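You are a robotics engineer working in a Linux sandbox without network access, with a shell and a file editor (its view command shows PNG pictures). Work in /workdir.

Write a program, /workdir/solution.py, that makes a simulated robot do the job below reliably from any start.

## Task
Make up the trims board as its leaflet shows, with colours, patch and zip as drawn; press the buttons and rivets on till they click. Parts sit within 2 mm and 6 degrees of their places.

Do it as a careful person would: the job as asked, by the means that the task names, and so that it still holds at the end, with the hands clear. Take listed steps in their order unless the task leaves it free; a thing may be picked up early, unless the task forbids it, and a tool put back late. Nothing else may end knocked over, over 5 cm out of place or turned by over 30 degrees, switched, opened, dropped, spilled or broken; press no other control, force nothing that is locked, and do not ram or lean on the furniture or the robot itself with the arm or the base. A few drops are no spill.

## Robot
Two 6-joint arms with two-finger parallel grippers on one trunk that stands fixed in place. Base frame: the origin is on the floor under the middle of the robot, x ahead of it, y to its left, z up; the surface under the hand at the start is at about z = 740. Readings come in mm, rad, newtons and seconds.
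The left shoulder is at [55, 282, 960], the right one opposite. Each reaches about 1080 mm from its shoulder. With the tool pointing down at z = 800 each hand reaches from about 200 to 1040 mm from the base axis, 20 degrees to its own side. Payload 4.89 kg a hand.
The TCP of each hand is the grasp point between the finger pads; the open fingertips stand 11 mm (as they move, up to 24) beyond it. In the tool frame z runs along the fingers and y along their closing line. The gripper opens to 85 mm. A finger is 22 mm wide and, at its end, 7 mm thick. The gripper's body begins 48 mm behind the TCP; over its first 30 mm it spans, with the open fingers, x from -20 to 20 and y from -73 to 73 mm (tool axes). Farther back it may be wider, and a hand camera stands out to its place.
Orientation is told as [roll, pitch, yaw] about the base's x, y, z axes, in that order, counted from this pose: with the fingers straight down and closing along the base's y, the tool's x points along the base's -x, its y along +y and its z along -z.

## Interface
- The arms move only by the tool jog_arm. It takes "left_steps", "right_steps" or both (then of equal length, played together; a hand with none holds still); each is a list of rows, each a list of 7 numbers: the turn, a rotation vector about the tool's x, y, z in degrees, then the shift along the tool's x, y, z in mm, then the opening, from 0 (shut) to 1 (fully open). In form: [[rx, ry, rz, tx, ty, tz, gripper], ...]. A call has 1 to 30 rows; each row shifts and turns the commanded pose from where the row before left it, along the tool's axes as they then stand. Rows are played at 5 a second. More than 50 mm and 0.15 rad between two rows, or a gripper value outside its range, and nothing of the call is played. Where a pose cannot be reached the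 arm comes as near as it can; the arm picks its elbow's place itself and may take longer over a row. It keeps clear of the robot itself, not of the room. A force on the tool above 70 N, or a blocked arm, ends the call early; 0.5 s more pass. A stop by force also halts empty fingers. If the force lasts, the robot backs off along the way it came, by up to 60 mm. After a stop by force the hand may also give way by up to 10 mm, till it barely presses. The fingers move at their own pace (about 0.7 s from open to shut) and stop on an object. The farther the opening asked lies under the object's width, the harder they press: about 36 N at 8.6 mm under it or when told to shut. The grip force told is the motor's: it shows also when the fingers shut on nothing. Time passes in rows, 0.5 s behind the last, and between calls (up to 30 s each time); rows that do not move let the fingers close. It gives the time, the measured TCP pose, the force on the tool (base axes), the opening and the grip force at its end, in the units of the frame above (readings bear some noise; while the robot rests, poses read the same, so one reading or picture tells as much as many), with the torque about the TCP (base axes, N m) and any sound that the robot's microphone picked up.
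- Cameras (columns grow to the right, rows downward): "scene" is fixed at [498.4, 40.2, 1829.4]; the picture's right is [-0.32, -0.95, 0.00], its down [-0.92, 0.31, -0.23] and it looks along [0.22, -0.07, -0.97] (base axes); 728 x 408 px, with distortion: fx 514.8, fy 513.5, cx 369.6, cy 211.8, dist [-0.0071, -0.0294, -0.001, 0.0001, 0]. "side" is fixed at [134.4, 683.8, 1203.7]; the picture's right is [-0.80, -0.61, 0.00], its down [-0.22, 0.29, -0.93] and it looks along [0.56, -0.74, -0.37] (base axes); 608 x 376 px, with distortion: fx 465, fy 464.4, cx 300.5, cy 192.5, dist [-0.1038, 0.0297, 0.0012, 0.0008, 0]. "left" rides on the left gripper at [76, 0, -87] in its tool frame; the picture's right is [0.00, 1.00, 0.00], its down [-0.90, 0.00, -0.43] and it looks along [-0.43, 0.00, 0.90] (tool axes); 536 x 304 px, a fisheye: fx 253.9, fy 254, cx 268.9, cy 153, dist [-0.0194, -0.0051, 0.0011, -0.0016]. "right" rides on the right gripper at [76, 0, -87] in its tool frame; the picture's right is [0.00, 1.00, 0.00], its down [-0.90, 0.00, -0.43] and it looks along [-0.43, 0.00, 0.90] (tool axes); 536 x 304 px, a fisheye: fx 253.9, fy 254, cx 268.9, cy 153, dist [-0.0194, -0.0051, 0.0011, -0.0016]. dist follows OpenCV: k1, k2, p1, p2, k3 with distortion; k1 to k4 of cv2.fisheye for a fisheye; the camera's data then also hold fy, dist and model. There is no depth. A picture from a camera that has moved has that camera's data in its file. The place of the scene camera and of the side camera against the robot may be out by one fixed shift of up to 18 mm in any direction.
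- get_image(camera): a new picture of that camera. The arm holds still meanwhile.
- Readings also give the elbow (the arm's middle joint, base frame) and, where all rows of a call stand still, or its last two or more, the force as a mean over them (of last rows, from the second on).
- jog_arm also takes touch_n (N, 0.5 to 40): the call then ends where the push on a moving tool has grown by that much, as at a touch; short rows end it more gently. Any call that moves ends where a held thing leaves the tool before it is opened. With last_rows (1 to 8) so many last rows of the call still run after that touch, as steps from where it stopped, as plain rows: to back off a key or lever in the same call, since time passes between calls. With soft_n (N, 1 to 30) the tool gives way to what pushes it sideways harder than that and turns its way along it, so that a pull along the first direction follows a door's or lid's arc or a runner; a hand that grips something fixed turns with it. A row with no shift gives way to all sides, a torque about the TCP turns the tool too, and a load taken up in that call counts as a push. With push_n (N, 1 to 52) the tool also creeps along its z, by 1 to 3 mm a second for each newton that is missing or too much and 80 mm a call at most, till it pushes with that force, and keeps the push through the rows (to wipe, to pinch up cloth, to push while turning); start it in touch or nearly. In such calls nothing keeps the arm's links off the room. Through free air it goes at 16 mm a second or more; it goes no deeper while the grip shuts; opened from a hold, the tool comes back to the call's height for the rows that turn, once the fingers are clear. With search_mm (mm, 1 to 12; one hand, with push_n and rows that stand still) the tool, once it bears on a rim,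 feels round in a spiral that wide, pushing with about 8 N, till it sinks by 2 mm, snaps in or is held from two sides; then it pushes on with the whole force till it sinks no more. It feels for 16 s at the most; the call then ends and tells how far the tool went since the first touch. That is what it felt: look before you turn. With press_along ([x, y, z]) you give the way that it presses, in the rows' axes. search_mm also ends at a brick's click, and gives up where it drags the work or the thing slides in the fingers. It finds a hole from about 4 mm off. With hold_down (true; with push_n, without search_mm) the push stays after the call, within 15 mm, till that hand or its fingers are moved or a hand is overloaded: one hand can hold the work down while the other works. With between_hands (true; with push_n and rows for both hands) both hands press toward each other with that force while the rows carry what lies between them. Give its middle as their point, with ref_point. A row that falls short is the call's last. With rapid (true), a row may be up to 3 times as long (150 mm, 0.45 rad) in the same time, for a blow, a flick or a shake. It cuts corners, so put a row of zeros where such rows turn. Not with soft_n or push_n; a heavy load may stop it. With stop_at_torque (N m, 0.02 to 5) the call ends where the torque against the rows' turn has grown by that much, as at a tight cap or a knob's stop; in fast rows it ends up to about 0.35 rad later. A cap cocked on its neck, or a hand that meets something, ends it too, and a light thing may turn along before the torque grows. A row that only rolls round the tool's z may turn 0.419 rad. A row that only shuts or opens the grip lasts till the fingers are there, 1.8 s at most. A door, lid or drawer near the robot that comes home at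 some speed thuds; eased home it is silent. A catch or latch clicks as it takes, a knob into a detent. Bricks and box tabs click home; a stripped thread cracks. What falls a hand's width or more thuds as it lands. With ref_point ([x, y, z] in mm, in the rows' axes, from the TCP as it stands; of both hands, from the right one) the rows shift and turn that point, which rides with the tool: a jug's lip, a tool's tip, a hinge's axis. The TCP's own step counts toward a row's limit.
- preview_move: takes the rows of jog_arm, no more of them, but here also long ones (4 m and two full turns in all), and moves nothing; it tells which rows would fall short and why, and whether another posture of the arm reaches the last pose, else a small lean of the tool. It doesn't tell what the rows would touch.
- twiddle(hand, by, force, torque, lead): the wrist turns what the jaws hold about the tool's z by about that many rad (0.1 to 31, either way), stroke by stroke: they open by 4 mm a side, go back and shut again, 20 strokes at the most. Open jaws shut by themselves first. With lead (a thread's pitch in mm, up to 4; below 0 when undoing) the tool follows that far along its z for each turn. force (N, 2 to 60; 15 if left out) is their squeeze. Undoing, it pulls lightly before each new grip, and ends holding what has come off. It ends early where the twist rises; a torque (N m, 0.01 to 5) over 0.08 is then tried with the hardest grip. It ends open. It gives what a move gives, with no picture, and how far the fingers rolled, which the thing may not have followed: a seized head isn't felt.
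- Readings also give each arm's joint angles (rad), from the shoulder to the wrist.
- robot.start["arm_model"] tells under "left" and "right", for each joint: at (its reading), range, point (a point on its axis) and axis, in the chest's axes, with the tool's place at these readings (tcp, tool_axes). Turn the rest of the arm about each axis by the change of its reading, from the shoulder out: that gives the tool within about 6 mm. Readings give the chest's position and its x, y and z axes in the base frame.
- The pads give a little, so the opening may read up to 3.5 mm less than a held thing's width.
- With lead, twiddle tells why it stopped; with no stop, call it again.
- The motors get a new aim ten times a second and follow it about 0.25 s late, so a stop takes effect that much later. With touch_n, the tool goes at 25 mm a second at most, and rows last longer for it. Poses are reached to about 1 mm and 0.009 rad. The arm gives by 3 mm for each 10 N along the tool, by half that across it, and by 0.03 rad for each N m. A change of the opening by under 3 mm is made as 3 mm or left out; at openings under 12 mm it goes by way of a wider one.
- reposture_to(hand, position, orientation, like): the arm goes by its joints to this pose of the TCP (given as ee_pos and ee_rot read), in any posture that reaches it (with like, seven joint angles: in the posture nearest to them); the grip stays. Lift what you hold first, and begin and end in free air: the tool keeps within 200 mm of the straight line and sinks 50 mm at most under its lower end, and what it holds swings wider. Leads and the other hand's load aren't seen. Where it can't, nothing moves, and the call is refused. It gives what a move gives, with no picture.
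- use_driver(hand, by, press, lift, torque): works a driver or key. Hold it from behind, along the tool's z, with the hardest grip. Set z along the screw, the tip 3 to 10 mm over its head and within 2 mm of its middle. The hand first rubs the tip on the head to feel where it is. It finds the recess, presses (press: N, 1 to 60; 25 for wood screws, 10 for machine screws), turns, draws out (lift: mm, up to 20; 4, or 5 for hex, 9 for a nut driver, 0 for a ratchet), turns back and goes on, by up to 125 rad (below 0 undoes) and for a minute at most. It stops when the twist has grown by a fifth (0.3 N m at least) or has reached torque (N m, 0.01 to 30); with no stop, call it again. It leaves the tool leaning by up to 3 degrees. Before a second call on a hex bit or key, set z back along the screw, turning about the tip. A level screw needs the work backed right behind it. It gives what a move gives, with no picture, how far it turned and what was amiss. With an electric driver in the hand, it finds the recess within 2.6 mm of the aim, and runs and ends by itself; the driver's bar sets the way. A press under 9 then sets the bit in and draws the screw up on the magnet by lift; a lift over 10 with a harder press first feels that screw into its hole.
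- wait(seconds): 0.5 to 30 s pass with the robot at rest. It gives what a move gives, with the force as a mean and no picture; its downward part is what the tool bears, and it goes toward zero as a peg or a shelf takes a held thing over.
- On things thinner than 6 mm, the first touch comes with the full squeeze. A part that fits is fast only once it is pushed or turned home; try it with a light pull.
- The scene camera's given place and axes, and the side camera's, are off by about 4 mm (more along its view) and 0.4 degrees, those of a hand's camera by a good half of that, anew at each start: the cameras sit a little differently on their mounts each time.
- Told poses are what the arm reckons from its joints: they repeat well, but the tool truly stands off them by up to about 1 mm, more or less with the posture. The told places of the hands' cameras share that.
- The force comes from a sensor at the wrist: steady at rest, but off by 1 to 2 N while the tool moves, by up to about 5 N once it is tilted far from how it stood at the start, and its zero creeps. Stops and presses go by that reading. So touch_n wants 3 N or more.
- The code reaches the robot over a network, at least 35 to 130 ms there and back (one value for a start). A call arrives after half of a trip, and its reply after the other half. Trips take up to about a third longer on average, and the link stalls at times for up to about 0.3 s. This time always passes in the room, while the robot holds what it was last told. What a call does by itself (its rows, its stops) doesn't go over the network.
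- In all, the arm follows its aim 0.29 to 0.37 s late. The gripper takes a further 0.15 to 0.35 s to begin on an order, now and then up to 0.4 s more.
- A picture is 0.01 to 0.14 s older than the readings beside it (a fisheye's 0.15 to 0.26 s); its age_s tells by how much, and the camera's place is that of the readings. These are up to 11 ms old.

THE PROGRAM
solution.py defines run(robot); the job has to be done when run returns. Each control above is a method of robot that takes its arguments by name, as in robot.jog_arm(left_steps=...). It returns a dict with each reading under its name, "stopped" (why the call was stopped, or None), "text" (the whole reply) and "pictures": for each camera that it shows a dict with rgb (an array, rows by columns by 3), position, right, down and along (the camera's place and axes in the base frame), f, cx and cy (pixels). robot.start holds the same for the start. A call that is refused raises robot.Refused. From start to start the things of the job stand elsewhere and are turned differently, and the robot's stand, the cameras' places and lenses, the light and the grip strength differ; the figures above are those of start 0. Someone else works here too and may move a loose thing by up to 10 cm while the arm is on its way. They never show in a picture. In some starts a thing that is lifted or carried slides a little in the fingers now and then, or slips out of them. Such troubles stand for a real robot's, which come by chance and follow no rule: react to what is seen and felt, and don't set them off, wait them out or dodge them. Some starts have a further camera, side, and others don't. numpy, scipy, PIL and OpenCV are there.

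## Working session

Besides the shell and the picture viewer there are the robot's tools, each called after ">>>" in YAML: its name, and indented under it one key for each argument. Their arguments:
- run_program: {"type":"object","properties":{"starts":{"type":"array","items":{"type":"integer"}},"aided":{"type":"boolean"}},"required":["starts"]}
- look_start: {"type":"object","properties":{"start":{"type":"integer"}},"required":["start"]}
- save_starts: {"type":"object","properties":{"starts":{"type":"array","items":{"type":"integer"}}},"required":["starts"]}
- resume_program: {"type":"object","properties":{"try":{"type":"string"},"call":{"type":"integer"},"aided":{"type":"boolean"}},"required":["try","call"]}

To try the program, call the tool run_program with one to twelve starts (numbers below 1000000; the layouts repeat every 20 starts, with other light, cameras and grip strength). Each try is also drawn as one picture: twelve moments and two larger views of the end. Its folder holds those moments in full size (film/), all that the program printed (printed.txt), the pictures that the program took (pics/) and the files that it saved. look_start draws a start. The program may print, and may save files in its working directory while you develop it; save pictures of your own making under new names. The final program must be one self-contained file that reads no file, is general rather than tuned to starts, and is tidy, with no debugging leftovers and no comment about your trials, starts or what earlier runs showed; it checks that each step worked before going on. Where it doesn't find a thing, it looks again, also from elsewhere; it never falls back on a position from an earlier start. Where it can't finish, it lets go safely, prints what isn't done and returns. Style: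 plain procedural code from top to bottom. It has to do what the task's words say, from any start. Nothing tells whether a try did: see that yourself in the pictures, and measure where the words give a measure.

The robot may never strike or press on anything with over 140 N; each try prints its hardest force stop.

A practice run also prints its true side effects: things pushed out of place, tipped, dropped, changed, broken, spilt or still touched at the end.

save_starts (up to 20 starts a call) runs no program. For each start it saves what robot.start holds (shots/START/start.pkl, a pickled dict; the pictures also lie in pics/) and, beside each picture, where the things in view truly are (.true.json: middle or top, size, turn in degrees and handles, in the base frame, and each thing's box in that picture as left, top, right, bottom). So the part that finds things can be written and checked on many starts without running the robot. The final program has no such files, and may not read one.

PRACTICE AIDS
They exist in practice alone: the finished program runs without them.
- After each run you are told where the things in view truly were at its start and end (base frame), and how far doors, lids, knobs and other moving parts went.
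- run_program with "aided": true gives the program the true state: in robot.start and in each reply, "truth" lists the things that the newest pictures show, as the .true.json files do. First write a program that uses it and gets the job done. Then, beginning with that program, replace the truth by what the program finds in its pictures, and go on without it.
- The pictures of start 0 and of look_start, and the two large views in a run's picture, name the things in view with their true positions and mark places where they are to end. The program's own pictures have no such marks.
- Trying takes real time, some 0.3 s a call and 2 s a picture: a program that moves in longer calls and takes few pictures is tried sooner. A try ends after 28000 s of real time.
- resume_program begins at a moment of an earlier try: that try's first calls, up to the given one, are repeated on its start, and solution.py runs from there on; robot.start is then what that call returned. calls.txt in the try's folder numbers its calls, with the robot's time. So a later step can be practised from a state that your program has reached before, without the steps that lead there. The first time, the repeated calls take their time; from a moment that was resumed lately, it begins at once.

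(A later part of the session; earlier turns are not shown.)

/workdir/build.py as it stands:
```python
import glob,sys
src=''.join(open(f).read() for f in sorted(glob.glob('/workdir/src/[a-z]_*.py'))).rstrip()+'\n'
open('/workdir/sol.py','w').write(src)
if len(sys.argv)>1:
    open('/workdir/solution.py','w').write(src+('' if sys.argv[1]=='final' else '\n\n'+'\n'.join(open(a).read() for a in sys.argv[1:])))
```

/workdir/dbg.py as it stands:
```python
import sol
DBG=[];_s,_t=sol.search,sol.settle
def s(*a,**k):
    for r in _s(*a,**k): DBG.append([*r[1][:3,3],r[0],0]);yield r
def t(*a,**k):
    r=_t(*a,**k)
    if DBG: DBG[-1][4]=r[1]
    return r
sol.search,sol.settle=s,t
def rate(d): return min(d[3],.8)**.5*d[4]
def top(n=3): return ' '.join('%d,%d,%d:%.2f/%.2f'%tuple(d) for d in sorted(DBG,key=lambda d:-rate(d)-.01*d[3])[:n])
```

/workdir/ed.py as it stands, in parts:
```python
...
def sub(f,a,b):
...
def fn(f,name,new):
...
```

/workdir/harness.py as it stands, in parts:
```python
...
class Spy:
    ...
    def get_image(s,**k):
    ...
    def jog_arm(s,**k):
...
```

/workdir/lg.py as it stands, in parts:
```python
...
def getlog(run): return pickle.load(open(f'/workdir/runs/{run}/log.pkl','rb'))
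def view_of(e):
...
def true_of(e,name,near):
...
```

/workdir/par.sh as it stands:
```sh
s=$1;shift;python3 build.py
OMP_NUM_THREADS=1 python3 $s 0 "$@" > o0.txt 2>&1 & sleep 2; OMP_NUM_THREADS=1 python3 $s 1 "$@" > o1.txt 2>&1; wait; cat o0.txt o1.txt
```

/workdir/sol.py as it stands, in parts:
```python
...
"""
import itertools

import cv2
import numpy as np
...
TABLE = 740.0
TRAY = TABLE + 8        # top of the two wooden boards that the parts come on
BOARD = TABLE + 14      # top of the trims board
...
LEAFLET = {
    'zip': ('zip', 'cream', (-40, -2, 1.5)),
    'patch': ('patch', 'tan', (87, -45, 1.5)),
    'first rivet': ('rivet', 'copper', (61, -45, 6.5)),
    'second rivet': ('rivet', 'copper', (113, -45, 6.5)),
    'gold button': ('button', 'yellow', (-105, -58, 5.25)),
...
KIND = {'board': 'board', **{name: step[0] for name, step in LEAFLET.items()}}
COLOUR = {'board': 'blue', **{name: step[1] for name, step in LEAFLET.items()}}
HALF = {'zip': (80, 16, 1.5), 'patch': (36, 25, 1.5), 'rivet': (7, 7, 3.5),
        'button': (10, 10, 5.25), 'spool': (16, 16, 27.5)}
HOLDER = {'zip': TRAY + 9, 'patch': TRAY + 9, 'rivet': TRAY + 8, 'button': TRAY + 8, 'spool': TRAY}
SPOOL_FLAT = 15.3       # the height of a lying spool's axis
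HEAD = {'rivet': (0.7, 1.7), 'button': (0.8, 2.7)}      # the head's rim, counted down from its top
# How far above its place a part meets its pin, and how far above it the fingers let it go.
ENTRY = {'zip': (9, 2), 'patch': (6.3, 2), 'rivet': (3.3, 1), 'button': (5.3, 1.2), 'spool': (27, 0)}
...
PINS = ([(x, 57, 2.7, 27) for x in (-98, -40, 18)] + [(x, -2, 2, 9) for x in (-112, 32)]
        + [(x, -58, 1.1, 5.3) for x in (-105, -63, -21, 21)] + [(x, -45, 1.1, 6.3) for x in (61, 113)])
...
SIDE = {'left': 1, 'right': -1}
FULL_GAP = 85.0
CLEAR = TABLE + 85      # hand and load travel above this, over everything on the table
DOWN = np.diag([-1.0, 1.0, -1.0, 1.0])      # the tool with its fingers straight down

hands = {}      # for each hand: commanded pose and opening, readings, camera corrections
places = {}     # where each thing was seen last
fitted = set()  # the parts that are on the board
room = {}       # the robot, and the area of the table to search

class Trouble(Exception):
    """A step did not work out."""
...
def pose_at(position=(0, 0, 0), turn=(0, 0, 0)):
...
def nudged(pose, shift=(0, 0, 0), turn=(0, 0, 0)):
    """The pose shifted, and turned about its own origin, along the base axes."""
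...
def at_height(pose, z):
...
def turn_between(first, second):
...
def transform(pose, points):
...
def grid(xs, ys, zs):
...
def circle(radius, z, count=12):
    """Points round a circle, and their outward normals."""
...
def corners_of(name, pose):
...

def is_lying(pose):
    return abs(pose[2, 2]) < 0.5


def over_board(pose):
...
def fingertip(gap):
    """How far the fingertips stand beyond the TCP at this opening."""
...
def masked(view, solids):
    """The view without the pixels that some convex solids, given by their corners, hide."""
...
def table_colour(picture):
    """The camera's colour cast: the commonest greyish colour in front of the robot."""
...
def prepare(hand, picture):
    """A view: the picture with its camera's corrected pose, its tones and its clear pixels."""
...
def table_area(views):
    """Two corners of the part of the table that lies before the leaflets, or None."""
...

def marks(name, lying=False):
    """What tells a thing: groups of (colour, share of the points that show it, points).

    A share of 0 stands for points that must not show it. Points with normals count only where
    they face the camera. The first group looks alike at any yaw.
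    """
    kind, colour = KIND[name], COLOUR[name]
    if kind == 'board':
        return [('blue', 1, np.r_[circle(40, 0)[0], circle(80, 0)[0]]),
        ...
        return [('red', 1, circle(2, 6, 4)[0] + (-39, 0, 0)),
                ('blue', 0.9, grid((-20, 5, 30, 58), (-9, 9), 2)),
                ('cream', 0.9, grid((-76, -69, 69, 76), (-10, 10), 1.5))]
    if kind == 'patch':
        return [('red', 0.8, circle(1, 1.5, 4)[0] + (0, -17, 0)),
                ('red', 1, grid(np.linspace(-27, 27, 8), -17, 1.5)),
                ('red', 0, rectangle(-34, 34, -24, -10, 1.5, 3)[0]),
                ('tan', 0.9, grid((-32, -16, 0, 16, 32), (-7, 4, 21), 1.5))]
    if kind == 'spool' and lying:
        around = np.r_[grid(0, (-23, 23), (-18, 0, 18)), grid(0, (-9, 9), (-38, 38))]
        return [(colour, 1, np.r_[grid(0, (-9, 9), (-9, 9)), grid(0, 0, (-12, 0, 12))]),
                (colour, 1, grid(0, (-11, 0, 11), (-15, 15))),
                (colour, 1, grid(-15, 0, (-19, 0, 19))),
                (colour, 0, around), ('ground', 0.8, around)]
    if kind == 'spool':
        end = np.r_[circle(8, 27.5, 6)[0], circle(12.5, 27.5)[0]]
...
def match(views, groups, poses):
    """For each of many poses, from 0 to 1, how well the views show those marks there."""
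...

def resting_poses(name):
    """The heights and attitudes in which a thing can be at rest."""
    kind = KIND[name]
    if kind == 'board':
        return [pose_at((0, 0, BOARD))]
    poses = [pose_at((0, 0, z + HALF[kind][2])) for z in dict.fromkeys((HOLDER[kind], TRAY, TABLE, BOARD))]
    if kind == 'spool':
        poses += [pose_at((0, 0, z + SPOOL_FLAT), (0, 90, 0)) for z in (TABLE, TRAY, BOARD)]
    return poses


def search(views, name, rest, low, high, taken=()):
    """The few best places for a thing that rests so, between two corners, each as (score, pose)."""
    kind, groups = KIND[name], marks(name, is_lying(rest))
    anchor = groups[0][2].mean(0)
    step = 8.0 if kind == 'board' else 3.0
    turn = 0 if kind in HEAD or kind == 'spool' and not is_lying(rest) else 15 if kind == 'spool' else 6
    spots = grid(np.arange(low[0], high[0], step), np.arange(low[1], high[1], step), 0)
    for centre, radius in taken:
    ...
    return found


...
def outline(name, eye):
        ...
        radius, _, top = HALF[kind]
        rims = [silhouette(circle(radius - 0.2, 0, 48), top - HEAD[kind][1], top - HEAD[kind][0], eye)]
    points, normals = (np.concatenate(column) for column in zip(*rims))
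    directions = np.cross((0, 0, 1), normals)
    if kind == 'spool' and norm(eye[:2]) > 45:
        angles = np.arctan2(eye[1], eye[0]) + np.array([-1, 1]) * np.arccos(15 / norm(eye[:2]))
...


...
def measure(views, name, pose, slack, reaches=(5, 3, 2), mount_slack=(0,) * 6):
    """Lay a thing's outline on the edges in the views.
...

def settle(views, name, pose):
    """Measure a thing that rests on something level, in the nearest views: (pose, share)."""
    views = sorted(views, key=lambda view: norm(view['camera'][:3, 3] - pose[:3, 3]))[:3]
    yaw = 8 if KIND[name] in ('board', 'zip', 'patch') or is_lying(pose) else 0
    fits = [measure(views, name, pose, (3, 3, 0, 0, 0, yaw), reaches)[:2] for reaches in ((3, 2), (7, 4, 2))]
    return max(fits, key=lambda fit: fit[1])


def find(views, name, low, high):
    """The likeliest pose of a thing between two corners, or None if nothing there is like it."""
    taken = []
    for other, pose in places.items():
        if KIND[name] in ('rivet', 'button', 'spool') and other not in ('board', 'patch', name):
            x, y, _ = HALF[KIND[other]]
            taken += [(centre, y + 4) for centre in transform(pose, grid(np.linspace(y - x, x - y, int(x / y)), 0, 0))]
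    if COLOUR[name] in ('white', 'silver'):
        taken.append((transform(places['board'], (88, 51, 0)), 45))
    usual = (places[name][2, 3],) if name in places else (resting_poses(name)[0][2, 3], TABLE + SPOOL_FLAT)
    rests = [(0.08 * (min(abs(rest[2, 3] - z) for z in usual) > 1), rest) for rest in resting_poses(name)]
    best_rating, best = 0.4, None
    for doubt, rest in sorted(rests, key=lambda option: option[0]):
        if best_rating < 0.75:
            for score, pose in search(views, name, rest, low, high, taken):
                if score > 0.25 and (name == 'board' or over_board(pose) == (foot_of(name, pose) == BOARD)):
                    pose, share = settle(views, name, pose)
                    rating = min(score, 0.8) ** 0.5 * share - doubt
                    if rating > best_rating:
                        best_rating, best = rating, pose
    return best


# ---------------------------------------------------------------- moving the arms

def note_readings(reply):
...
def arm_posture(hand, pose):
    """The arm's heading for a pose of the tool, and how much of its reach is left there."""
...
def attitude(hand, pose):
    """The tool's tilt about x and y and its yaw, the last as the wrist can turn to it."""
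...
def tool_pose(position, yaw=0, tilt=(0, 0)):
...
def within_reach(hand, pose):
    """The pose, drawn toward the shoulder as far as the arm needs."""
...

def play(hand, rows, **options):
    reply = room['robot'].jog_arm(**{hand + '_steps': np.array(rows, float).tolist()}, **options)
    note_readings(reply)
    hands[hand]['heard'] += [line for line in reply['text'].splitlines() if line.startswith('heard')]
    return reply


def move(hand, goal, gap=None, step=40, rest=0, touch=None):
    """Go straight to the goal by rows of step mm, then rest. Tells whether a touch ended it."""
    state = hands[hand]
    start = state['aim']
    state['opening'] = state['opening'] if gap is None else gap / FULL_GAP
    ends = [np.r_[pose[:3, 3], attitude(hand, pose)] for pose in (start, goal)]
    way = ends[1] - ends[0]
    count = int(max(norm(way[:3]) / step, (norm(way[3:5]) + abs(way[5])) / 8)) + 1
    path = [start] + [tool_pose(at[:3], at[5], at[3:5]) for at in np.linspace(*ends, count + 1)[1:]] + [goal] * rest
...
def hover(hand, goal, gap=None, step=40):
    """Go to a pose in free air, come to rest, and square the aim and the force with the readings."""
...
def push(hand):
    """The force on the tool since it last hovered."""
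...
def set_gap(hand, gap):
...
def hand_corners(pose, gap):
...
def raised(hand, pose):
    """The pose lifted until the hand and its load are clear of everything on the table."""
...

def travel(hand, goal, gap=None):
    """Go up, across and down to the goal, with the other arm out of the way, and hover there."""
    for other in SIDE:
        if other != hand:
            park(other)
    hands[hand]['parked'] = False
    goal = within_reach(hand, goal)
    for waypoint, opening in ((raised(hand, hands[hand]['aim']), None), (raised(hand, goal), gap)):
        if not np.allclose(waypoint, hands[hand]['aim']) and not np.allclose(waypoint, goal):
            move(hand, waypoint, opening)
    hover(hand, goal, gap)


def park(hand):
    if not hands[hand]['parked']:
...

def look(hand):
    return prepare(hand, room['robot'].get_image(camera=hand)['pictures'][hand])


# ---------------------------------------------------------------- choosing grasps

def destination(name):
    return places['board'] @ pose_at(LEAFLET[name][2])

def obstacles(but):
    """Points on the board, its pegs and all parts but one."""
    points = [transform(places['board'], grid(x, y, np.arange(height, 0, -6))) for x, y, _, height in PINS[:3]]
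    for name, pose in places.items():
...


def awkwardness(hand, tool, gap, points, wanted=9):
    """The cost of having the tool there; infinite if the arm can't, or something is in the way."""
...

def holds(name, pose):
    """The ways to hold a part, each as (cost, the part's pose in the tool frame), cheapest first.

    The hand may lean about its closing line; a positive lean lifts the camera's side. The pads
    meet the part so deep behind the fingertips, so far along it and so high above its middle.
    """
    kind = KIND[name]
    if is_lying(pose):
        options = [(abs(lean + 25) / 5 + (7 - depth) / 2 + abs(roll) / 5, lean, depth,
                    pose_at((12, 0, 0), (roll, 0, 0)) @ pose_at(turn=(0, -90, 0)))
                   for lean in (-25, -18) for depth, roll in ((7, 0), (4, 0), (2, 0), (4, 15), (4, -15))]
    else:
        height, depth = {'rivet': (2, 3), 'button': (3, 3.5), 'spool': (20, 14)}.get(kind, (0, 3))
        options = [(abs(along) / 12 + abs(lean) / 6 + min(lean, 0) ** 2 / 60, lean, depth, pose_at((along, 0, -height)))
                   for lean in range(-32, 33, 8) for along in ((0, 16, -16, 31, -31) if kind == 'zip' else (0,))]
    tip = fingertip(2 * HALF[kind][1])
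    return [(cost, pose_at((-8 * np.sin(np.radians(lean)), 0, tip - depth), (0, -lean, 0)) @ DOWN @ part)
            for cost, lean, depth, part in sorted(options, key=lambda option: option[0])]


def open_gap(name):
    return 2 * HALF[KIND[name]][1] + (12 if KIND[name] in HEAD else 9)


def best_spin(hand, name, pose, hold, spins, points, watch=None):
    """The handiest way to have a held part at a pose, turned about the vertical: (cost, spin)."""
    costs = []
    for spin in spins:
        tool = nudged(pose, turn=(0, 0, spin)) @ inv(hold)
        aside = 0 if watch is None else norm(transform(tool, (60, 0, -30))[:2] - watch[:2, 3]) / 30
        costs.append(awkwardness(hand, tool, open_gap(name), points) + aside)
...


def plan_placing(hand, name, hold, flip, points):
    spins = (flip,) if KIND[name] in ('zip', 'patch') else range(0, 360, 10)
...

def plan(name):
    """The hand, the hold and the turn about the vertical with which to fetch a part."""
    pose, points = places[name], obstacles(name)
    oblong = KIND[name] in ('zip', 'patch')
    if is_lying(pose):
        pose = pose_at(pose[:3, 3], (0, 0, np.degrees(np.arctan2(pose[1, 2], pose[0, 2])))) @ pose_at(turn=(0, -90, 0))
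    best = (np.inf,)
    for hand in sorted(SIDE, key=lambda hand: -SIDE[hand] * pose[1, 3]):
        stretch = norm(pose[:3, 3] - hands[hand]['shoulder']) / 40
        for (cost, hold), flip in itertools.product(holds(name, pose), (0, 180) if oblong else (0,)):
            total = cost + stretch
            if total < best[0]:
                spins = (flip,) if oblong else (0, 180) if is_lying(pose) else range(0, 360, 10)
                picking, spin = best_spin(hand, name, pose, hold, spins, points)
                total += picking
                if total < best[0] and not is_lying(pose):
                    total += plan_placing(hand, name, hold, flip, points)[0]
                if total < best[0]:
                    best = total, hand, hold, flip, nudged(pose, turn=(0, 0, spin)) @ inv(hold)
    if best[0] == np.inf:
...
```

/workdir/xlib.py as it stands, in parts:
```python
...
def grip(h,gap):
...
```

```bash
cd /workdir && cp -r src src_v1 && python3 - <<'EOF'
from ed import *
# ---------------- head
sub(A,"SPOOL_FLAT = 15.3       # the height of a lying spool's axis\n","""# How a round part can lie when it has tumbled: its tilt, and the height of its middle.
TUMBLED = {'spool': ((90, 15.3),), 'button': ((180, 5.25), (49, 6.9)), 'rivet': ((180, 3.5), (61, 5.7))}
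CARDS = ('zip', 'patch')
""")
sub(A,"""fitted = set()  # the parts that are on the board
room = {}       # the robot, and the area of the table to search""","""fitted = set()  # the parts that are done
snapped = set()  # the buttons and rivets that have clicked
room = {}       # the robot, the area of the table, what was heard, the grasps that failed""")
fn(A,'foot_of','')
fn(A,'is_lying','''
def is_tumbled(pose):
    return pose[2, 2] < 0.8


def has_heading(name, pose):
    """Whether it matters how the thing is turned about the vertical."""
    return KIND[name] not in TUMBLED or abs(pose[2, 2]) < 0.8
''')
# ---------------- vision
sub(B,"def marks(name, lying=False):","def marks(name, pose):")
sub(B,"if kind == 'spool' and lying:","if kind == 'spool' and is_tumbled(pose):")
fn(B,'resting_poses','''
def resting_poses(name):
    """How a thing can be at rest, each as (doubt, the level under it, pose), the likeliest first."""
    kind = KIND[name]
    if kind == 'board':
        return [(0, TABLE, pose_at((0, 0, BOARD)))]
    rests = [(0, TRAY, pose_at((0, 0, HOLDER[kind] + HALF[kind][2])))]
    for (tilt, height), level in itertools.product(((0, HALF[kind][2]), *TUMBLED.get(kind, ())), (TABLE, TRAY, BOARD)):
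        pose = pose_at((0, 0, level + height), (0, -tilt, 0))
        known = name in places and np.allclose(pose[2], places[name][2], atol=0.2)
        if tilt or level != HOLDER[kind]:
            rests.append((0 if known or (tilt, level) == (90, TABLE) else 0.08, level, pose))
    return sorted(rests, key=lambda rest: rest[0])
''')
sub(B,"marks(name, is_lying(rest))","marks(name, rest)")
sub(B,"turn = 0 if kind in HEAD or kind == 'spool' and not is_lying(rest) else 15 if kind == 'spool' else 6","turn = 0 if not has_heading(name, rest) else 15 if kind in TUMBLED else 6")
sub(B,"""top - HEAD[kind][1], top - HEAD[kind][0], eye)]
""","""top - HEAD[kind][1], top - HEAD[kind][0], eye)]
        if -eye[2] > norm(eye[:2]):
            rims.append(circle(2, -top))
""")
fn(B,'settle','''
def settle(views, name, pose):
    """Measure a resting thing in the nearest views: (pose, share). It may lie askew on something."""
    views = sorted(views, key=lambda view: norm(view['camera'][:3, 3] - pose[:3, 3]))[:3]
    yaw, tilt = 8 * has_heading(name, pose), 8 * (KIND[name] in CARDS)
    fits = [measure(views, name, pose, (3, 3, 0, 0, 0, yaw), reaches)[:2] for reaches in ((3, 2), (7, 4, 2))]
    if len(views) > 1 and KIND[name] in (*CARDS, *HEAD) and max(share for _, share in fits) < 0.88:
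        askew, share, _ = measure(views, name, pose, (4, 4, 4, tilt, tilt, yaw), (8, 6, 4, 2))
        fits.append((askew, share - 0.1))
    return max(fits, key=lambda fit: fit[1])


def fits_ground(views, name, pose, level):
    """From 0 to 1, how well the ground round a part agrees with the level that it is to rest on."""
    if KIND[name] not in TUMBLED:
        return 1.0
    if level == BOARD or over_board(pose):
        return float(level == BOARD and over_board(pose))
    ring = circle(HALF[KIND[name]][0] + (18 if has_heading(name, pose) else 6), 0, 24)[0]
    spot = pose_at((*pose[:2, 3], level))
    return 0.6 + 0.4 * match(views, [('table' if level == TABLE else 'wood', 0.2, ring)], spot[None])[0]
''')
fn(B,'find','''
def find(views, name, low, high):
    """The likeliest pose of a thing between two corners, or None if nothing there is like it."""
    taken = []
    for other, pose in places.items():
        if KIND[name] in TUMBLED and other != name and (KIND[other] in TUMBLED or (name, other) == ('white spool', 'zip')):
            x, y, _ = HALF[KIND[other]]
            taken += [(centre, y + 4) for centre in transform(pose, grid(np.linspace(y - x, x - y, int(x / y)), 0, 0))]
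    best_rating, best = 0.35, None
    if name in places:
        pose, share = settle(views, name, places[name])
        rating = min(match(views, marks(name, pose), pose[None])[0], 0.8) ** 0.5 * share
        if rating > best_rating:
            best_rating, best = rating, pose
    for doubt, level, rest in resting_poses(name):
        if best_rating < 0.75 + doubt / 3:
            for score, pose in search(views, name, rest, low, high, taken):
                score *= fits_ground(views, name, pose, level)
                if score > 0.2:
                    pose, share = settle(views, name, pose)
                    rating = min(score, 0.8) ** 0.5 * share - doubt
                    if rating > best_rating:
                        best_rating, best = rating, pose
    return best
''')
# ---------------- motion
fn(C,'play','''
def play(hand, rows, **options):
    try:
        reply = room['robot'].jog_arm(**{hand + '_steps': np.array(rows, float).tolist()}, **options)
    except room['robot'].Refused as refusal:
        raise Trouble(f'a move of the {hand} arm was refused: {refusal}') from refusal
    note_readings(reply)
    for line in reply['text'].splitlines():
        if line.startswith('heard'):
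            room['heard'] += re.findall('snap|click|pop', line)
    if 'left the tool' in reply['text']:
        hands[hand].update(aim=hands[hand]['pose'], load=None)
        raise Trouble(f'the {hand} hand lost its part')
    return reply
''')
sub(A,"import itertools\n","import itertools\nimport re\n")
fn(C,'travel','''
def travel(hand, goal, gap=None):
    """Go up, across and down to the goal, with the other arm out of the way, and hover there."""
    for other in SIDE:
        if other != hand:
            park(other)
    hands[hand]['parked'] = False
    start, goal = hands[hand]['aim'], within_reach(hand, goal)
    if norm(goal[:2, 3] - start[:2, 3]) > 5 or norm(turn_between(start, goal)) > 3:
        for waypoint, opening in ((raised(hand, start), None), (raised(hand, goal), gap)):
            if not np.allclose(waypoint, start) and not np.allclose(waypoint, goal):
                move(hand, waypoint, opening)
    hover(hand, goal, gap)
''')
fn(C,'look','''
def look(hand):
    return prepare(hand, room['robot'].get_image(camera=hand)['pictures'][hand])


def nearer_hand(pose):
    return 'left' if pose[1, 3] > 0 else 'right'
''')
sub(C,'"""Points on the board, its pegs and all parts but one."""','"""Points on the pins of the board and on all parts but one."""')
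sub(C,"in PINS[:3]]","in PINS]")
fn(C,'holds','''
def holds(name, pose):
    """The ways to hold a part, each as (cost, the part's pose in the tool frame), cheapest first.

    The hand may lean about its closing line; a positive lean lifts the camera's side. The pads
    meet the part so far off their middle and so deep behind the fingertips.
    """
    kind, tilt = KIND[name], np.degrees(np.arccos(np.clip(pose[2, 2], -1, 1)))
    height, depth = {'rivet': (2, 3), 'button': (3, 3.5), 'spool': (20, 14)}.get(kind, (0, 3))
    below, turned = pose_at((0, 0, -height)), pose_at(turn=(0, 0, 180))
    if not is_tumbled(pose):
        options = [(abs(along) / 12 + abs(lean) / 6 + min(lean, 0) ** 2 / 60, lean, -8 * np.sin(np.radians(lean)), depth,
                    pose_at((along, 0, -height), (0, 0, turn)))
                   for lean in range(-32, 33, 8) for turn in ((0, 180) if kind in CARDS else (0,))
                   for along in {'zip': (0, 16, -16, 31, -31), 'patch': (0, 14, -14)}.get(kind, (0,))]
    elif kind == 'spool':
        options = [(abs(lean + 25) / 5 + (7 - depth) / 2 + abs(roll) / 5, lean, 3, depth,
                    pose_at((12, 0, 0), (roll, 0, 0)) @ pose_at(turn=(0, -90, 0)) @ pose_at(turn=(end, 0, 0)))
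                   for lean in (-25, -18) for end in (0, 180)
                   for depth, roll in ((7, 0), (4, 0), (2, 0), (4, 15), (4, -15))]
    elif tilt < 120:
        options = [(abs(lean + tilt / 2) / 6, way * lean, 0, 2.5, pose_at(turn=(0, -way * tilt, 0)) @ part)
                   for lean in (-28, -16, -4) for way, part in ((1, below), (-1, below @ turned))]
    else:
        options = [(cost, lean, -9.5 * np.sign(lean), 1.5, pose_at(turn=(0, 180, 0)) @ below)
                   for cost, lean in ((0, -35), (2, -25), (4, 55), (15, 0))]
    tip = fingertip(2 * HALF[kind][1])
    return [(cost, pose_at((off, 0, tip - depth), (0, -lean, 0)) @ DOWN @ part)
            for cost, lean, off, depth, part in sorted(options, key=lambda option: option[0])]
''')
fn(C,'best_spin','''
def best_spin(hand, name, pose, hold, points, watch=None):
    """The handiest way to have a held part at a pose, turned about its own axis: (cost, turn)."""
    options = []
    for spin in (0,) if has_heading(name, pose) else range(0, 360, 10):
        turn = pose_at(turn=(0, 0, spin))
        tool = pose @ turn @ inv(hold)
        aside = 0 if watch is None else norm(transform(tool, (60, 0, -30))[:2] - watch[:2, 3]) / 30
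        failures = sum(norm(tool[:3, 3] - failed[:3, 3]) < 10 and norm(np.cross(tool[:3, 1], failed[:3, 1])) < 0.7
                       for failed in room['failed'])
        options.append((awkwardness(hand, tool, open_gap(name), points) + aside + 10 * failures, turn))
    return min(options, key=lambda option: option[0])
''')
fn(C,'plan_placing','''
def plan_placing(hand, name, hold, points):
    return best_spin(hand, name, nudged(destination(name), (0, 0, 5)), hold, points, places['board'])
''')
fn(C,'plan','''
def plan(name):
    """How to fetch a part: the hand, the hold, and the tool's pose at the grip."""
    pose, points = places[name], obstacles(name)
    best = (np.inf,)
    for hand in sorted(SIDE, key=lambda hand: hand != nearer_hand(pose)):
        for cost, hold in holds(name, pose):
            cost += norm(pose[:3, 3] - hands[hand]['shoulder']) / 40
            if cost < best[0]:
                picking, turn = best_spin(hand, name, pose, hold, points)
                cost += picking
                if cost < best[0] and not is_tumbled(pose):
                    cost += plan_placing(hand, name, hold, points)[0]
                if cost < best[0]:
                    best = cost, hand, hold, pose @ turn @ inv(hold)
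    if best[0] == np.inf:
        raise Trouble(f'no hand can take the {name} where it is')
    return best[1:]
''')
EOF
cat > src/d_task.py <<'EOF'
# ---------------------------------------------------------------- looking round

def get_ready(robot):
    for store in (hands, places, fitted, snapped, room):
        store.clear()
    room.update(robot=robot, heard=[], failed=[], rounds=itertools.cycle(SURVEYS))
    for hand in SIDE:
        shoulder = np.add(robot.start['chest position'], robot.start['arm_model'][hand]['point'][0])
        hands[hand] = dict(shoulder=shoulder, mount=np.eye(4), cast=table_colour(robot.start['pictures'][hand]),
                           opening=1.0, load=None, parked=True)
    note_readings(robot.start)
    for state in hands.values():
        state.update(aim=state['pose'], zero=state['force'])


def find_table_and_board():
    views = [prepare(hand, room['robot'].start['pictures'][hand]) for hand in SIDE]
    for x, y in ((720, 250), (560, 200), (780, 300)):
        for hand in SIDE:
            hover(hand, tool_pose((x, y * SIDE[hand], TABLE + 305)))
            hands[hand]['parked'] = False
            views.append(look(hand))
        room['area'] = table_area(views)
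        board = None if room['area'] is None else find(views, 'board', *room['area'])
        if board is not None:
            note_place('board', board)
            return
    raise Trouble('the trims board is nowhere to be seen')


def note_place(name, pose):
    """Keep a thing's pose in mind; what is on the board goes with the board."""
    places[name] = pose
    places.update({part: destination(part) for part in fitted})


def calibrate(hand):
    """Find how the camera truly sits on this hand, from three looks at the bare board."""
    for attempt in range(3):
        views = []
        for yaw, height, back in ((-90, 110, 10), (0, 145, 30), (90, 110, 10)):
            above = tool_pose(places['board'][:3, 3] + (0, 0, height + 15 * attempt), yaw)
            travel(hand, above @ pose_at((back, 0, 0)), FULL_GAP)
            views.append(look(hand))
        board, share, mount = measure(views, 'board', places['board'], (8, 8, 0, 0, 0, 3), (10, 5, 3, 2),
                                      (3, 3, 3, 0.4, 0.4, 0.4))
        if share > 0.85:
            hands[hand]['mount'] = mount
            note_place('board', board)
            return
        survey(['board'])
    raise Trouble(f'the {hand} camera does not show the board clearly')


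def survey(names):
    """Look over the whole table for these things; for those that don't show, again from elsewhere."""
    (_, right), (foot, left) = room['area']
    for name in set(names) - {'board'}:
        places.pop(name, None)
    names = sorted(names, key=lambda name: (name != 'board', COLOUR[name] == 'silver', COLOUR[name] == 'white'))
    for height, stops in itertools.islice(room['rounds'], len(SURVEYS)):
        views = []
        for hand in sorted(SIDE, key=lambda hand: hands[hand]['parked']):
            for back, aside in stops:
                views.append(look_from(hand, (foot - back, (left + right) / 2 + aside * SIDE[hand], TABLE + height)))
        for name in list(names):
            pose = find(views, name, *room['area'])
            if pose is not None:
                note_place(name, pose)
                names.remove(name)
        if not names:
            return


def look_from(hand, position):
    travel(hand, tool_pose(position), None if hands[hand]['load'] else FULL_GAP)
    return without_load(hand, look(hand))


def close_views(pose):
    """Three close looks at one spot, from different sides."""
    x, y = pose[:2, 3]
    return [look_from(nearer_hand(pose), (min(x + ahead, room['area'][1, 0] - 10), y + aside, CLEAR + 25))
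            for ahead, aside in ((25, -75), (25, 75), (-25, 0))]


def without_load(hand, view):
    if not hands[hand]['load']:
        return view
    name, hold = hands[hand]['load']
    return masked(view, [corners_of(name, view['tool'] @ hold)])


def without_spools(views):
    spools = [corners_of(name, pose) for name, pose in places.items() if KIND[name] == 'spool']
    return [masked(view, spools) for view in views]


def find_nearby(views, name):
    """Bring a loose part's pose up to date. Tells how far that is from where it was thought to be."""
    middle = places[name][:3, 3]
    pose = find(views, name, np.maximum(middle[:2] - 120, room['area'][0]), np.minimum(middle[:2] + 120, room['area'][1]))
    if pose is None:
        raise Trouble(f'the {name} is not where it was')
    note_place(name, pose)
    return norm(pose[:2, 3] - middle[:2])


def measure_board(views):
    """Bring the board's pose up to date from close views. Tells whether it was still there."""
    board, share, _ = measure(without_spools(views), 'board', places['board'], (1.5, 1.5, 0.1, 0, 0, 0.5))
    if share > 0.7:
        note_place('board', at_height(board, BOARD))
    return share > 0.7


def measure_load(hand, view):
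    """Bring the pose of the part in the fingers up to date; it may have slid between the pads."""
    name, hold = hands[hand]['load']
    kind, views = KIND[name], [dict(view, camera=inv(view['tool']) @ view['camera'])]
    if kind in HEAD:
        tight, loose, slips = (0.1, 0, 0, 0, 0, 0), (1, 0, 0, 0, 0, 0), grid(range(-8, 9, 2), 0, 0)
    else:
        tight, loose = (0.5, 0.2, 0.1, 0.1, 0.5 if kind in CARDS else 0.1, 0.3), (2, 0.2, 1, 0.1, 2, 0.3)
        slips = grid(range(-9, 10, 3), (0, 4, 8), range(-12, 13, 6))
    hold, share, _ = measure(views, name, hold, tight, (2.5, 2.5))
    if share < 0.8:
        starts = [nudged(hold, (x, 0, z), (0, pitch, 0)) for x, z, pitch in slips]
        slid, better, _ = max((measure(views, name, start, loose, (4, 2.5)) for start in starts), key=lambda fit: fit[1])
        if better > max(share + 0.2, 0.75) and (kind not in HEAD or norm(slid - hold) > 1):
            hold = slid
        share = max(share, better)
    if share < 0.4:
        raise Trouble(f'the {name} is not straight in the fingers')
    hands[hand]['load'] = name, hold


def is_seated(views, name):
    """Whether the views show the part at its place; before its click it may stand a little higher."""
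    kind = KIND[name]
    place = nudged(destination(name), (0, 0, 1.2 * (kind in HEAD and name not in snapped)))
    views = views if kind == 'spool' else without_spools(views)
    slack = (2, 2, 0.5, 0.3, 3, 3) if kind in CARDS else (2, 2, 0, 0, 0, 0)
    pose, share, _ = measure(views, name, place, slack, (3, 2))
    score = match(views, marks(name, place), place[None])[0]
    near = norm(pose[:3, 3] - place[:3, 3]) < 2 and norm(turn_between(pose, place)) < 2
    return near and share > 0.6 and score > 0.1 or kind in HEAD and score > 0.6


def check_place(hand, name):
    views = [look(hand)]
    if not measure_board(views) or not is_seated(views, name):
        raise Trouble(f'the {name} does not show in its place')


def look_at_place(name):
    """Close views of a part's place, with the board found anew if it has been moved."""
    for _ in range(3):
        views = close_views(destination(name))
        if measure_board(views):
            return views
        survey(['board'])
    raise Trouble('the board does not show clearly')


# ---------------------------------------------------------------- the steps

def approach(name):
    """Bring a hand over a part, measuring it on the way: (hand, hold, the tool's pose to grip)."""
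    views = []
    for _ in range(7):
        hand, hold, tool = plan(name)
        here = hands[hand]['aim']
        if len(views) > 1 and norm(here[:2, 3] - tool[:2, 3]) < 3 and norm(turn_between(here, tool)) < 12:
            return hand, hold, tool
        above = nudged(tool, (0, 0, 40 if KIND[name] == 'spool' else 25))
        if not views:
            inward = tool[:2, 1] * np.sign(tool[:3, 1] @ (hands[hand]['shoulder'] - tool[:3, 3]))
            above = nudged(above, (*50 * inward, 50))
        travel(hand, above, open_gap(name))
        if len(views) > 2:
            return hand, hold, tool
        views.append(look(hand))
        if find_nearby(views[-1:], name) > 12:
            views = []
        elif len(views) > 1:
            find_nearby(views, name)
    raise Trouble(f'the {name} does not keep still')


def check_grip(hand):
    name, _ = hands[hand]['load']
    width = 2 * HALF[KIND[name]][1]
    if hands[hand]['gap'] < hands[hand]['opening'] * FULL_GAP + 2:
        hands[hand]['load'] = None
    if abs(hands[hand]['gap'] - width + 0.5) > 2.5:
        raise Trouble(f'the {name} is not rightly in the fingers')


def pick(name):
    """Take a part off whatever it rests on. Gives the hand, and whether the part had tumbled."""
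    hand, hold, tool = approach(name)
    state = hands[hand]
    room['failed'].append(tool)
    if move(hand, tool, step=3, touch=4):
        short = state['pose'][2, 3] - tool[2, 3]
        move(hand, nudged(state['aim'], (0, 0, 0.7)))
        if short > 3:
            raise Trouble(f'something is in the way at the {name}')
    width = 2 * HALF[KIND[name]][1]
    set_gap(hand, 0 if KIND[name] in HEAD else width - 5)
    if abs(state['gap'] - width + 0.5) > 2.5:
        set_gap(hand, open_gap(name))
        raise Trouble(f'the fingers missed the {name}')
    room['failed'].pop()
    state['load'] = name, nudged(hold, transform(inv(state['pose']), tool[:3, 3]) * (1, 0, 1))
    tumbled = is_tumbled(places.pop(name))
    move(hand, nudged(state['aim'], (0, 0, 16)), step=4)
    check_grip(hand)
    return hand, tumbled


def release(hand):
    name, hold = hands[hand]['load']
    hands[hand]['load'] = None
    note_place(name, hands[hand]['pose'] @ hold)
    set_gap(hand, open_gap(name))


def free_spots(hand, name):
    """Spots at the front of the table that show bare all round, those on the hand's side first."""
    (_, right), (foot, left) = room['area']
    middle = (left + right) / 2
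    reach = max(HALF[KIND[name]]) + 30
    area = np.concatenate([circle(radius, 0, 24)[0] for radius in np.arange(4, reach + 1, 6)])
    for aside in (150, -60):
        spots = grid(foot - np.arange(330, 451, 20), middle + SIDE[hand] * (aside + np.arange(-100, 101, 25)), TABLE)
        view = look_from(hand, (foot - 330, middle + SIDE[hand] * aside, TABLE + 240))
        bare = match([view], [('table', 1, area)], np.array([pose_at(spot) for spot in spots]))
        for index in np.argsort(-bare):
            if bare[index] > max(0.75, bare.max() - 0.04):
                yield spots[index]


def set_down(hand):
    """Set the held part on the bare table, turned upright as far as the hand can lean."""
    name, hold = hands[hand]['load']
    lean = np.clip(np.degrees(np.arctan2(hold[0, 2], -hold[2, 2])), -36, 72 if KIND[name] == 'spool' else 65)
    for spot in free_spots(hand, name):
        tool = pose_at(spot, (0, 0, 90 * SIDE[hand])) @ inv(pose_at(hold[:3, 3], (0, -lean, 0)) @ DOWN)
        swing = pose_at(spot, (0, 0, arm_posture(hand, tool)[0] - 10 * SIDE[hand])) @ pose_at(-spot)
        tool = swing @ tool
        lowest = min(hand_corners(tool, hands[hand]['gap'])[:, 2].min(), corners_of(name, tool @ hold)[:, 2].min())
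        tool = nudged(tool, (0, 0, TABLE - lowest))
        if awkwardness(hand, tool, 50, obstacles(name), 20) < 5:
            break
    else:
        raise Trouble(f'there is no room to set the {name} down')
    travel(hand, nudged(tool, (0, 0, 120)))
    hover(hand, nudged(tool, (0, 0, 15)), step=25)
    move(hand, nudged(tool, (0, 0, -10)), step=1, touch=4)
    release(hand)
    move(hand, nudged(hands[hand]['aim'], (0, 0, 20)) @ pose_at((0, 0, -35)), step=10)
    note_place(name, pose_at(spot + (0, 0, HALF[KIND[name]][2])))


def fetch(name):
    """Take a part in a hand, standing it up first if it has tumbled. Gives the hand."""
    for _ in range(5):
        hand, tumbled = pick(name)
        if not tumbled:
            return hand
        set_down(hand)
        if KIND[name] in HEAD:
            find_nearby(close_views(places[name]), name)
    raise Trouble(f'the {name} will not stand up')


def line_up(hand, name):
    """Bring the held part over its place, measuring both: the tool's pose with the part seated."""
    def seat():
        return destination(name) @ turn @ inv(hands[hand]['load'][1])

    for _ in range(3):
        cost, turn = plan_placing(hand, name, hands[hand]['load'][1], obstacles(name))
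        if cost == np.inf:
            raise Trouble(f'the {name} cannot be put on the way it is held')
        for height in (75, ENTRY[KIND[name]][0] + 12):
            travel(hand, nudged(seat(), (0, 0, height)))
            check_grip(hand)
            view = look(hand)
            if height < 75 or KIND[name] not in HEAD:
                measure_load(hand, view)
            if not measure_board([without_load(hand, view)]):
                break
        else:
            return seat()
        survey(['board'])
    raise Trouble('the board does not show clearly')


def thread_on(hand, name, seat):
    """Lower the held part over its pins, trying a little to each side if need be. Tells whether it went on."""
    kind, state = KIND[name], hands[hand]
    entry, stop = ENTRY[kind]
    stop = max(stop, BOARD + 0.5 - hand_corners(seat, state['gap'])[:, 2].min())
    hover(hand, nudged(seat, (0, 0, entry + 7)), step=4)
    for x, y in ((0, 0), (1.3, 0), (-1.3, 0), (2.6, 0), (-2.6, 0), (0, 1.3), (0, -1.3)):
        tried = nudged(seat, (seat[:3, :2] @ (x, y)) * (1, 1, 0))
        hover(hand, nudged(tried, (0, 0, entry + 3)), step=2)
        if kind in HEAD:
            move(hand, nudged(tried, (0, 0, stop - 3)), step=1, rest=1)
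            if state['pose'][2, 3] - seat[2, 3] < stop + 1.3:
                return True
        else:
            move(hand, nudged(tried, (0, 0, entry - 2.5)), step=1, rest=1)
            if push(hand)[2] < 2.5:
                move(hand, nudged(tried, (0, 0, stop - (kind == 'spool'))), step=2, touch=6)
                return state['pose'][2, 3] - seat[2, 3] < stop + 3
        move(hand, nudged(tried, (0, 0, entry + 4)), step=3)
    return False


def put_on(hand, name):
    room['heard'].clear()
    snapped.discard(name)
    for _ in range(2):
        if thread_on(hand, name, line_up(hand, name)):
            release(hand)
            hover(hand, nudged(hands[hand]['aim'], (0, 0, 35)), step=10)
            listen_for(name)
            check_place(hand, name)
            return
    raise Trouble(f'the {name} does not go on')


def listen_for(name):
    """Tells whether the part has clicked, and not sprung off since."""
    if room['heard']:
        (snapped.discard if room['heard'][-1] == 'pop' else snapped.add)(name)
        room['heard'].clear()
    return name in snapped


def press_home(hand, name):
    """Press a button or a rivet down with the shut fingertips until it clicks."""
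    top = nudged(destination(name), (0, 0, HALF[KIND[name]][2] + 1))
    points, options = obstacles(name), []
    for lean, spin in itertools.product(range(-32, 33, 8), range(0, 360, 10)):
        tip = pose_at((-10 * np.sign(lean), 0, fingertip(0)), (0, -lean, 0)) @ DOWN
        tool = nudged(top, turn=(0, 0, spin)) @ inv(tip)
        effort = abs(lean) + norm(attitude(hand, tool) - attitude(hand, hands[hand]['aim'])) / 30
        options.append((effort + awkwardness(hand, tool, 0, points, 3), tool))
    cost, tool = min(options, key=lambda option: option[0])
    if cost == np.inf:
        raise Trouble(f'there is no room to press the {name}')
    travel(hand, nudged(tool, (0, 0, 30)), gap=0)
    hover(hand, nudged(tool, (0, 0, 3)), step=10)
    offset = np.array([0, 0, 1.0])
    while not listen_for(name) and push(hand)[2] < 52 and offset[2] > -40:
        offset += np.r_[0.15 * push(hand)[:2], -4]
        move(hand, nudged(tool, offset), step=1.5)
    move(hand, nudged(tool, (0, 0, 30)), step=8)
    hover(hand, hands[hand]['aim'], gap=50)
    if not listen_for(name):
        raise Trouble(f'the {name} did not click')
    check_place(hand, name)


def empty_hands():
    for hand in SIDE:
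        if hands[hand]['load']:
            set_down(hand)


def fit(name, in_doubt=False):
    """Get one part onto its place. After a mishap, look where everything is and go on from there."""
    for _ in range(6):
        try:
            empty_hands()
            hand = nearer_hand(destination(name))
            if not in_doubt or not is_seated(look_at_place(name), name):
                if in_doubt or name not in places:
                    survey([part for part in LEAFLET if part not in fitted])
                    if name not in places:
                        raise Trouble(f'the {name} is nowhere to be seen')
                    find_nearby(close_views(places[name]), name)
                hand = fetch(name)
                put_on(hand, name)
            if KIND[name] in HEAD and not listen_for(name):
                press_home(hand, name)
            fitted.add(name)
            note_place(name, destination(name))
            return
        except Trouble as trouble:
            print(f'Looking again: {trouble}.')
            in_doubt = True
    raise Trouble(f'the {name} could not be put on')


def check_all():
    """Look the finished board over, and see to whatever does not show in its place."""
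    views = look_at_place('zip')
    for name in [name for name in LEAFLET if not is_seated(views, name)]:
        if not is_seated(look_at_place(name), name):
            fitted.discard(name)
            if KIND[name] in ('zip', 'spool'):
                fit(name, in_doubt=True)


def run(robot):
    get_ready(robot)
    try:
        find_table_and_board()
        for hand in ('right', 'left'):
            calibrate(hand)
        survey(LEAFLET)
        for name in LEAFLET:
            fit(name)
        check_all()
    except Trouble as trouble:
        print(f'Stopped: {trouble}.')
    for tidy in (empty_hands, lambda: park('left'), lambda: park('right')):
        try:
            tidy()
        except Trouble as trouble:
            print(f'While drawing back: {trouble}.')
    missing = [name for name in LEAFLET if name not in fitted]
    print('Not done: ' + ', '.join(missing) if missing else 'The trims board is made up.')
EOF
python3 - <<'EOF'
from ed import *
sub(A,"DOWN = np.diag","""# Rounds of looks over the table: the height, and for each hand its stops (back from the leaflets, aside).
SURVEYS = ((260, ((290, 110), (200, 320))),
           (220, ((170, 130), (300, 350))),
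           (190, ((380, 200), (250, 30), (130, 230), (200, 400))))
DOWN = np.diag""")
EOF
python3 build.py; python3 -m pyflakes sol.py 2>&1 | head; grep -n "is_lying\|SPOOL_FLAT" sol.py
cat > t9.py <<'EOF'
from lg import *
from dbg import DBG,top,rate
def tilt(P): return np.degrees(np.arccos(np.clip(P[2,2],-1,1)))
for r in sorted(glob.glob('runs/01[34]*'))[int(sys.argv[1])::2]:
    r=r[5:];L=getlog(r)
    for n in LEAFLET:
        if r<'014': E=[e for e in L if e.get('target') and e['name']==n][:3]
        else: E=[e for e in L if e['name']==n and e['stack']==[]]
        if not E: continue
        V=[view_of(e) for e in E];t=true_of(E[0],n,np.array(E[0]['target']['centre']) if r<'014' else V[0]['tool'][:3,3]);c=np.array(t['centre']);del DBG[:];t0=time.time()
        P=find(V,n,c-25,c+25)
        if P is None: print(r,n,'NONE',c,t['tilt'],top());continue
        e=P[:3,3]-c+(0,0,2.5*(n=='zip'));bad=norm(e)>2.5 or abs(tilt(P)-t['tilt'])>5
        print(r[-7:],n,e.round(1),'tilt %d/%d'%(tilt(P),t['tilt']),top(3 if bad else 1),'!!'*int(bad),'yaw %d/%d'%(np.degrees(np.arctan2(P[1,2],P[0,2])),t['yaw']) if 30<t['tilt']<90 else '',flush=True)
EOF
sed -i 's/is_lying/is_tumbled/' off.py; bash par.sh t9.py
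```

```text
python3.13: No module named pyflakes
_start6 zip [ 0.  -0.8 -0.2] tilt 7/8 737,-138,758:0.81/0.87  
_start6 patch [ 0.3 -0.2  0.5] tilt 0/0 807,206,741:0.97/1.00  
_start6 first rivet [ 0.2 -0.4  0.5] tilt 0/0 806,150,757:0.48/1.00  
_start6 second rivet [ 0.1 -0.   0.5] tilt 180/180 840,157,757:0.35/0.96  
_start6 gold button [0.1 0.2 0.1] tilt 180/180 812,189,745:0.98/0.86  
013_start6 silver button NONE [767. 226. 745.] 0 793,242,746:0.17/0.00 795,247,760:0.16/0.00 782,203,746:0.16/0.00
_start6 black button [ 1.5  0.6 -1.8] tilt 0/23 841,196,745:0.60/0.89 842,195,753:0.60/0.68 843,190,753:0.46/0.75 !! 
_start6 red button [-0.  -0.5  0.2] tilt 180/180 831,166,759:0.63/0.96  
013_start8 zip NONE [ 761. -224.  753.] 6 
_start8 patch [-1.  -0.1 -0.5] tilt 15/15 688,33,749:0.84/0.85  
_start8 first rivet [-0.8 -0.2  0.5] tilt 0/0 773,171,751:0.99/0.91  
_start8 second rivet [-1.3 -0.6  0.5] tilt 0/0 720,144,743:0.99/0.99  
_start8 gold button [-1.7 -0.8  0.2] tilt 180/180 875,137,753:1.00/0.96  
_start8 silver button [-0.5  0.   0.2] tilt 0/0 826,88,753:1.00/0.94  
_start8 black button [-0.7 -0.1  0.2] tilt 0/0 796,13,745:0.58/0.84  
_start8 red button [-0.3 -0.4  0.2] tilt 0/0 820,105,753:0.98/0.85  
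_start1 second rivet [0.1 0.1 0.5] tilt 0/0 554,310,743:0.94/0.90  
_start1 black button [-0.5 -0.4  0.2] tilt 0/2 550,325,745:0.66/0.88  
014_start1 red button NONE [560. 267. 747.] 49 560,266,745:0.91/0.44 560,266,753:0.91/0.37 562,266,746:0.78/0.35
013_start7 zip NONE [ 777. -333.  761.] 0 
_start7 patch [ 0.2 -0.1  0.1] tilt 11/11 792,85,749:0.95/0.75  
_start7 first rivet [-0.  -0.7  1.5] tilt 0/11 780,66,751:0.71/0.78 780,65,743:0.63/0.52 781,64,751:0.69/0.49 !! 
_start7 second rivet [-0.1  0.5  0.5] tilt 0/0 800,187,751:0.97/0.94  
_start7 gold button [0.3 0.5 0.2] tilt 180/180 673,-39,759:0.92/0.88  
013_start7 silver button NONE [743.  48. 745.] 180 749,81,746:0.21/0.22 748,79,745:0.23/0.18 742,80,753:0.21/0.17
_start7 black button [-0.3  0.2  0.2] tilt 0/0 847,107,753:0.91/1.00  
013_start9 zip NONE [ 722. -251.  758.] 0 677,-212,755:0.80/0.22 678,-210,758:0.83/0.21 680,-209,741:0.69/0.17
_start9 patch [-0.4  0.1 -1.2] tilt 11/12 687,-54,758:0.97/0.83  
_start9 first rivet [-0.8 -0.6  0.5] tilt 0/0 688,31,751:0.77/0.97  
_start9 second rivet [-0.3  0.2  0.5] tilt 0/0 699,151,751:0.97/0.88  
_start9 gold button [0.4 0.5 0.2] tilt 0/0 685,6,745:0.84/0.87  
_start9 silver button [-0.4  0.5 -6.4] tilt 0/180 713,93,761:0.97/0.64 715,94,753:0.98/0.62 715,94,753:0.67/0.63 !! 
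_start9 black button [-0.5  0.1  0.2] tilt 180/180 532,-119,745:0.96/0.99  
_start9 red button [ 0.1 -0.5  0.2] tilt 180/180 778,139,753:0.98/0.98  
014_start5 second rivet NONE [561. 309. 746.] 61 563,309,745:0.73/0.44 562,310,743:0.62/0.44 560,309,743:0.71/0.41
_start5 black button [-0.3 -0.5  0.2] tilt 0/0 548,323,745:0.63/0.84  
014_start5 red button NONE [560. 268. 747.] 49 560,268,745:0.91/0.41 560,268,753:0.92/0.40 562,267,746:0.80/0.35
```

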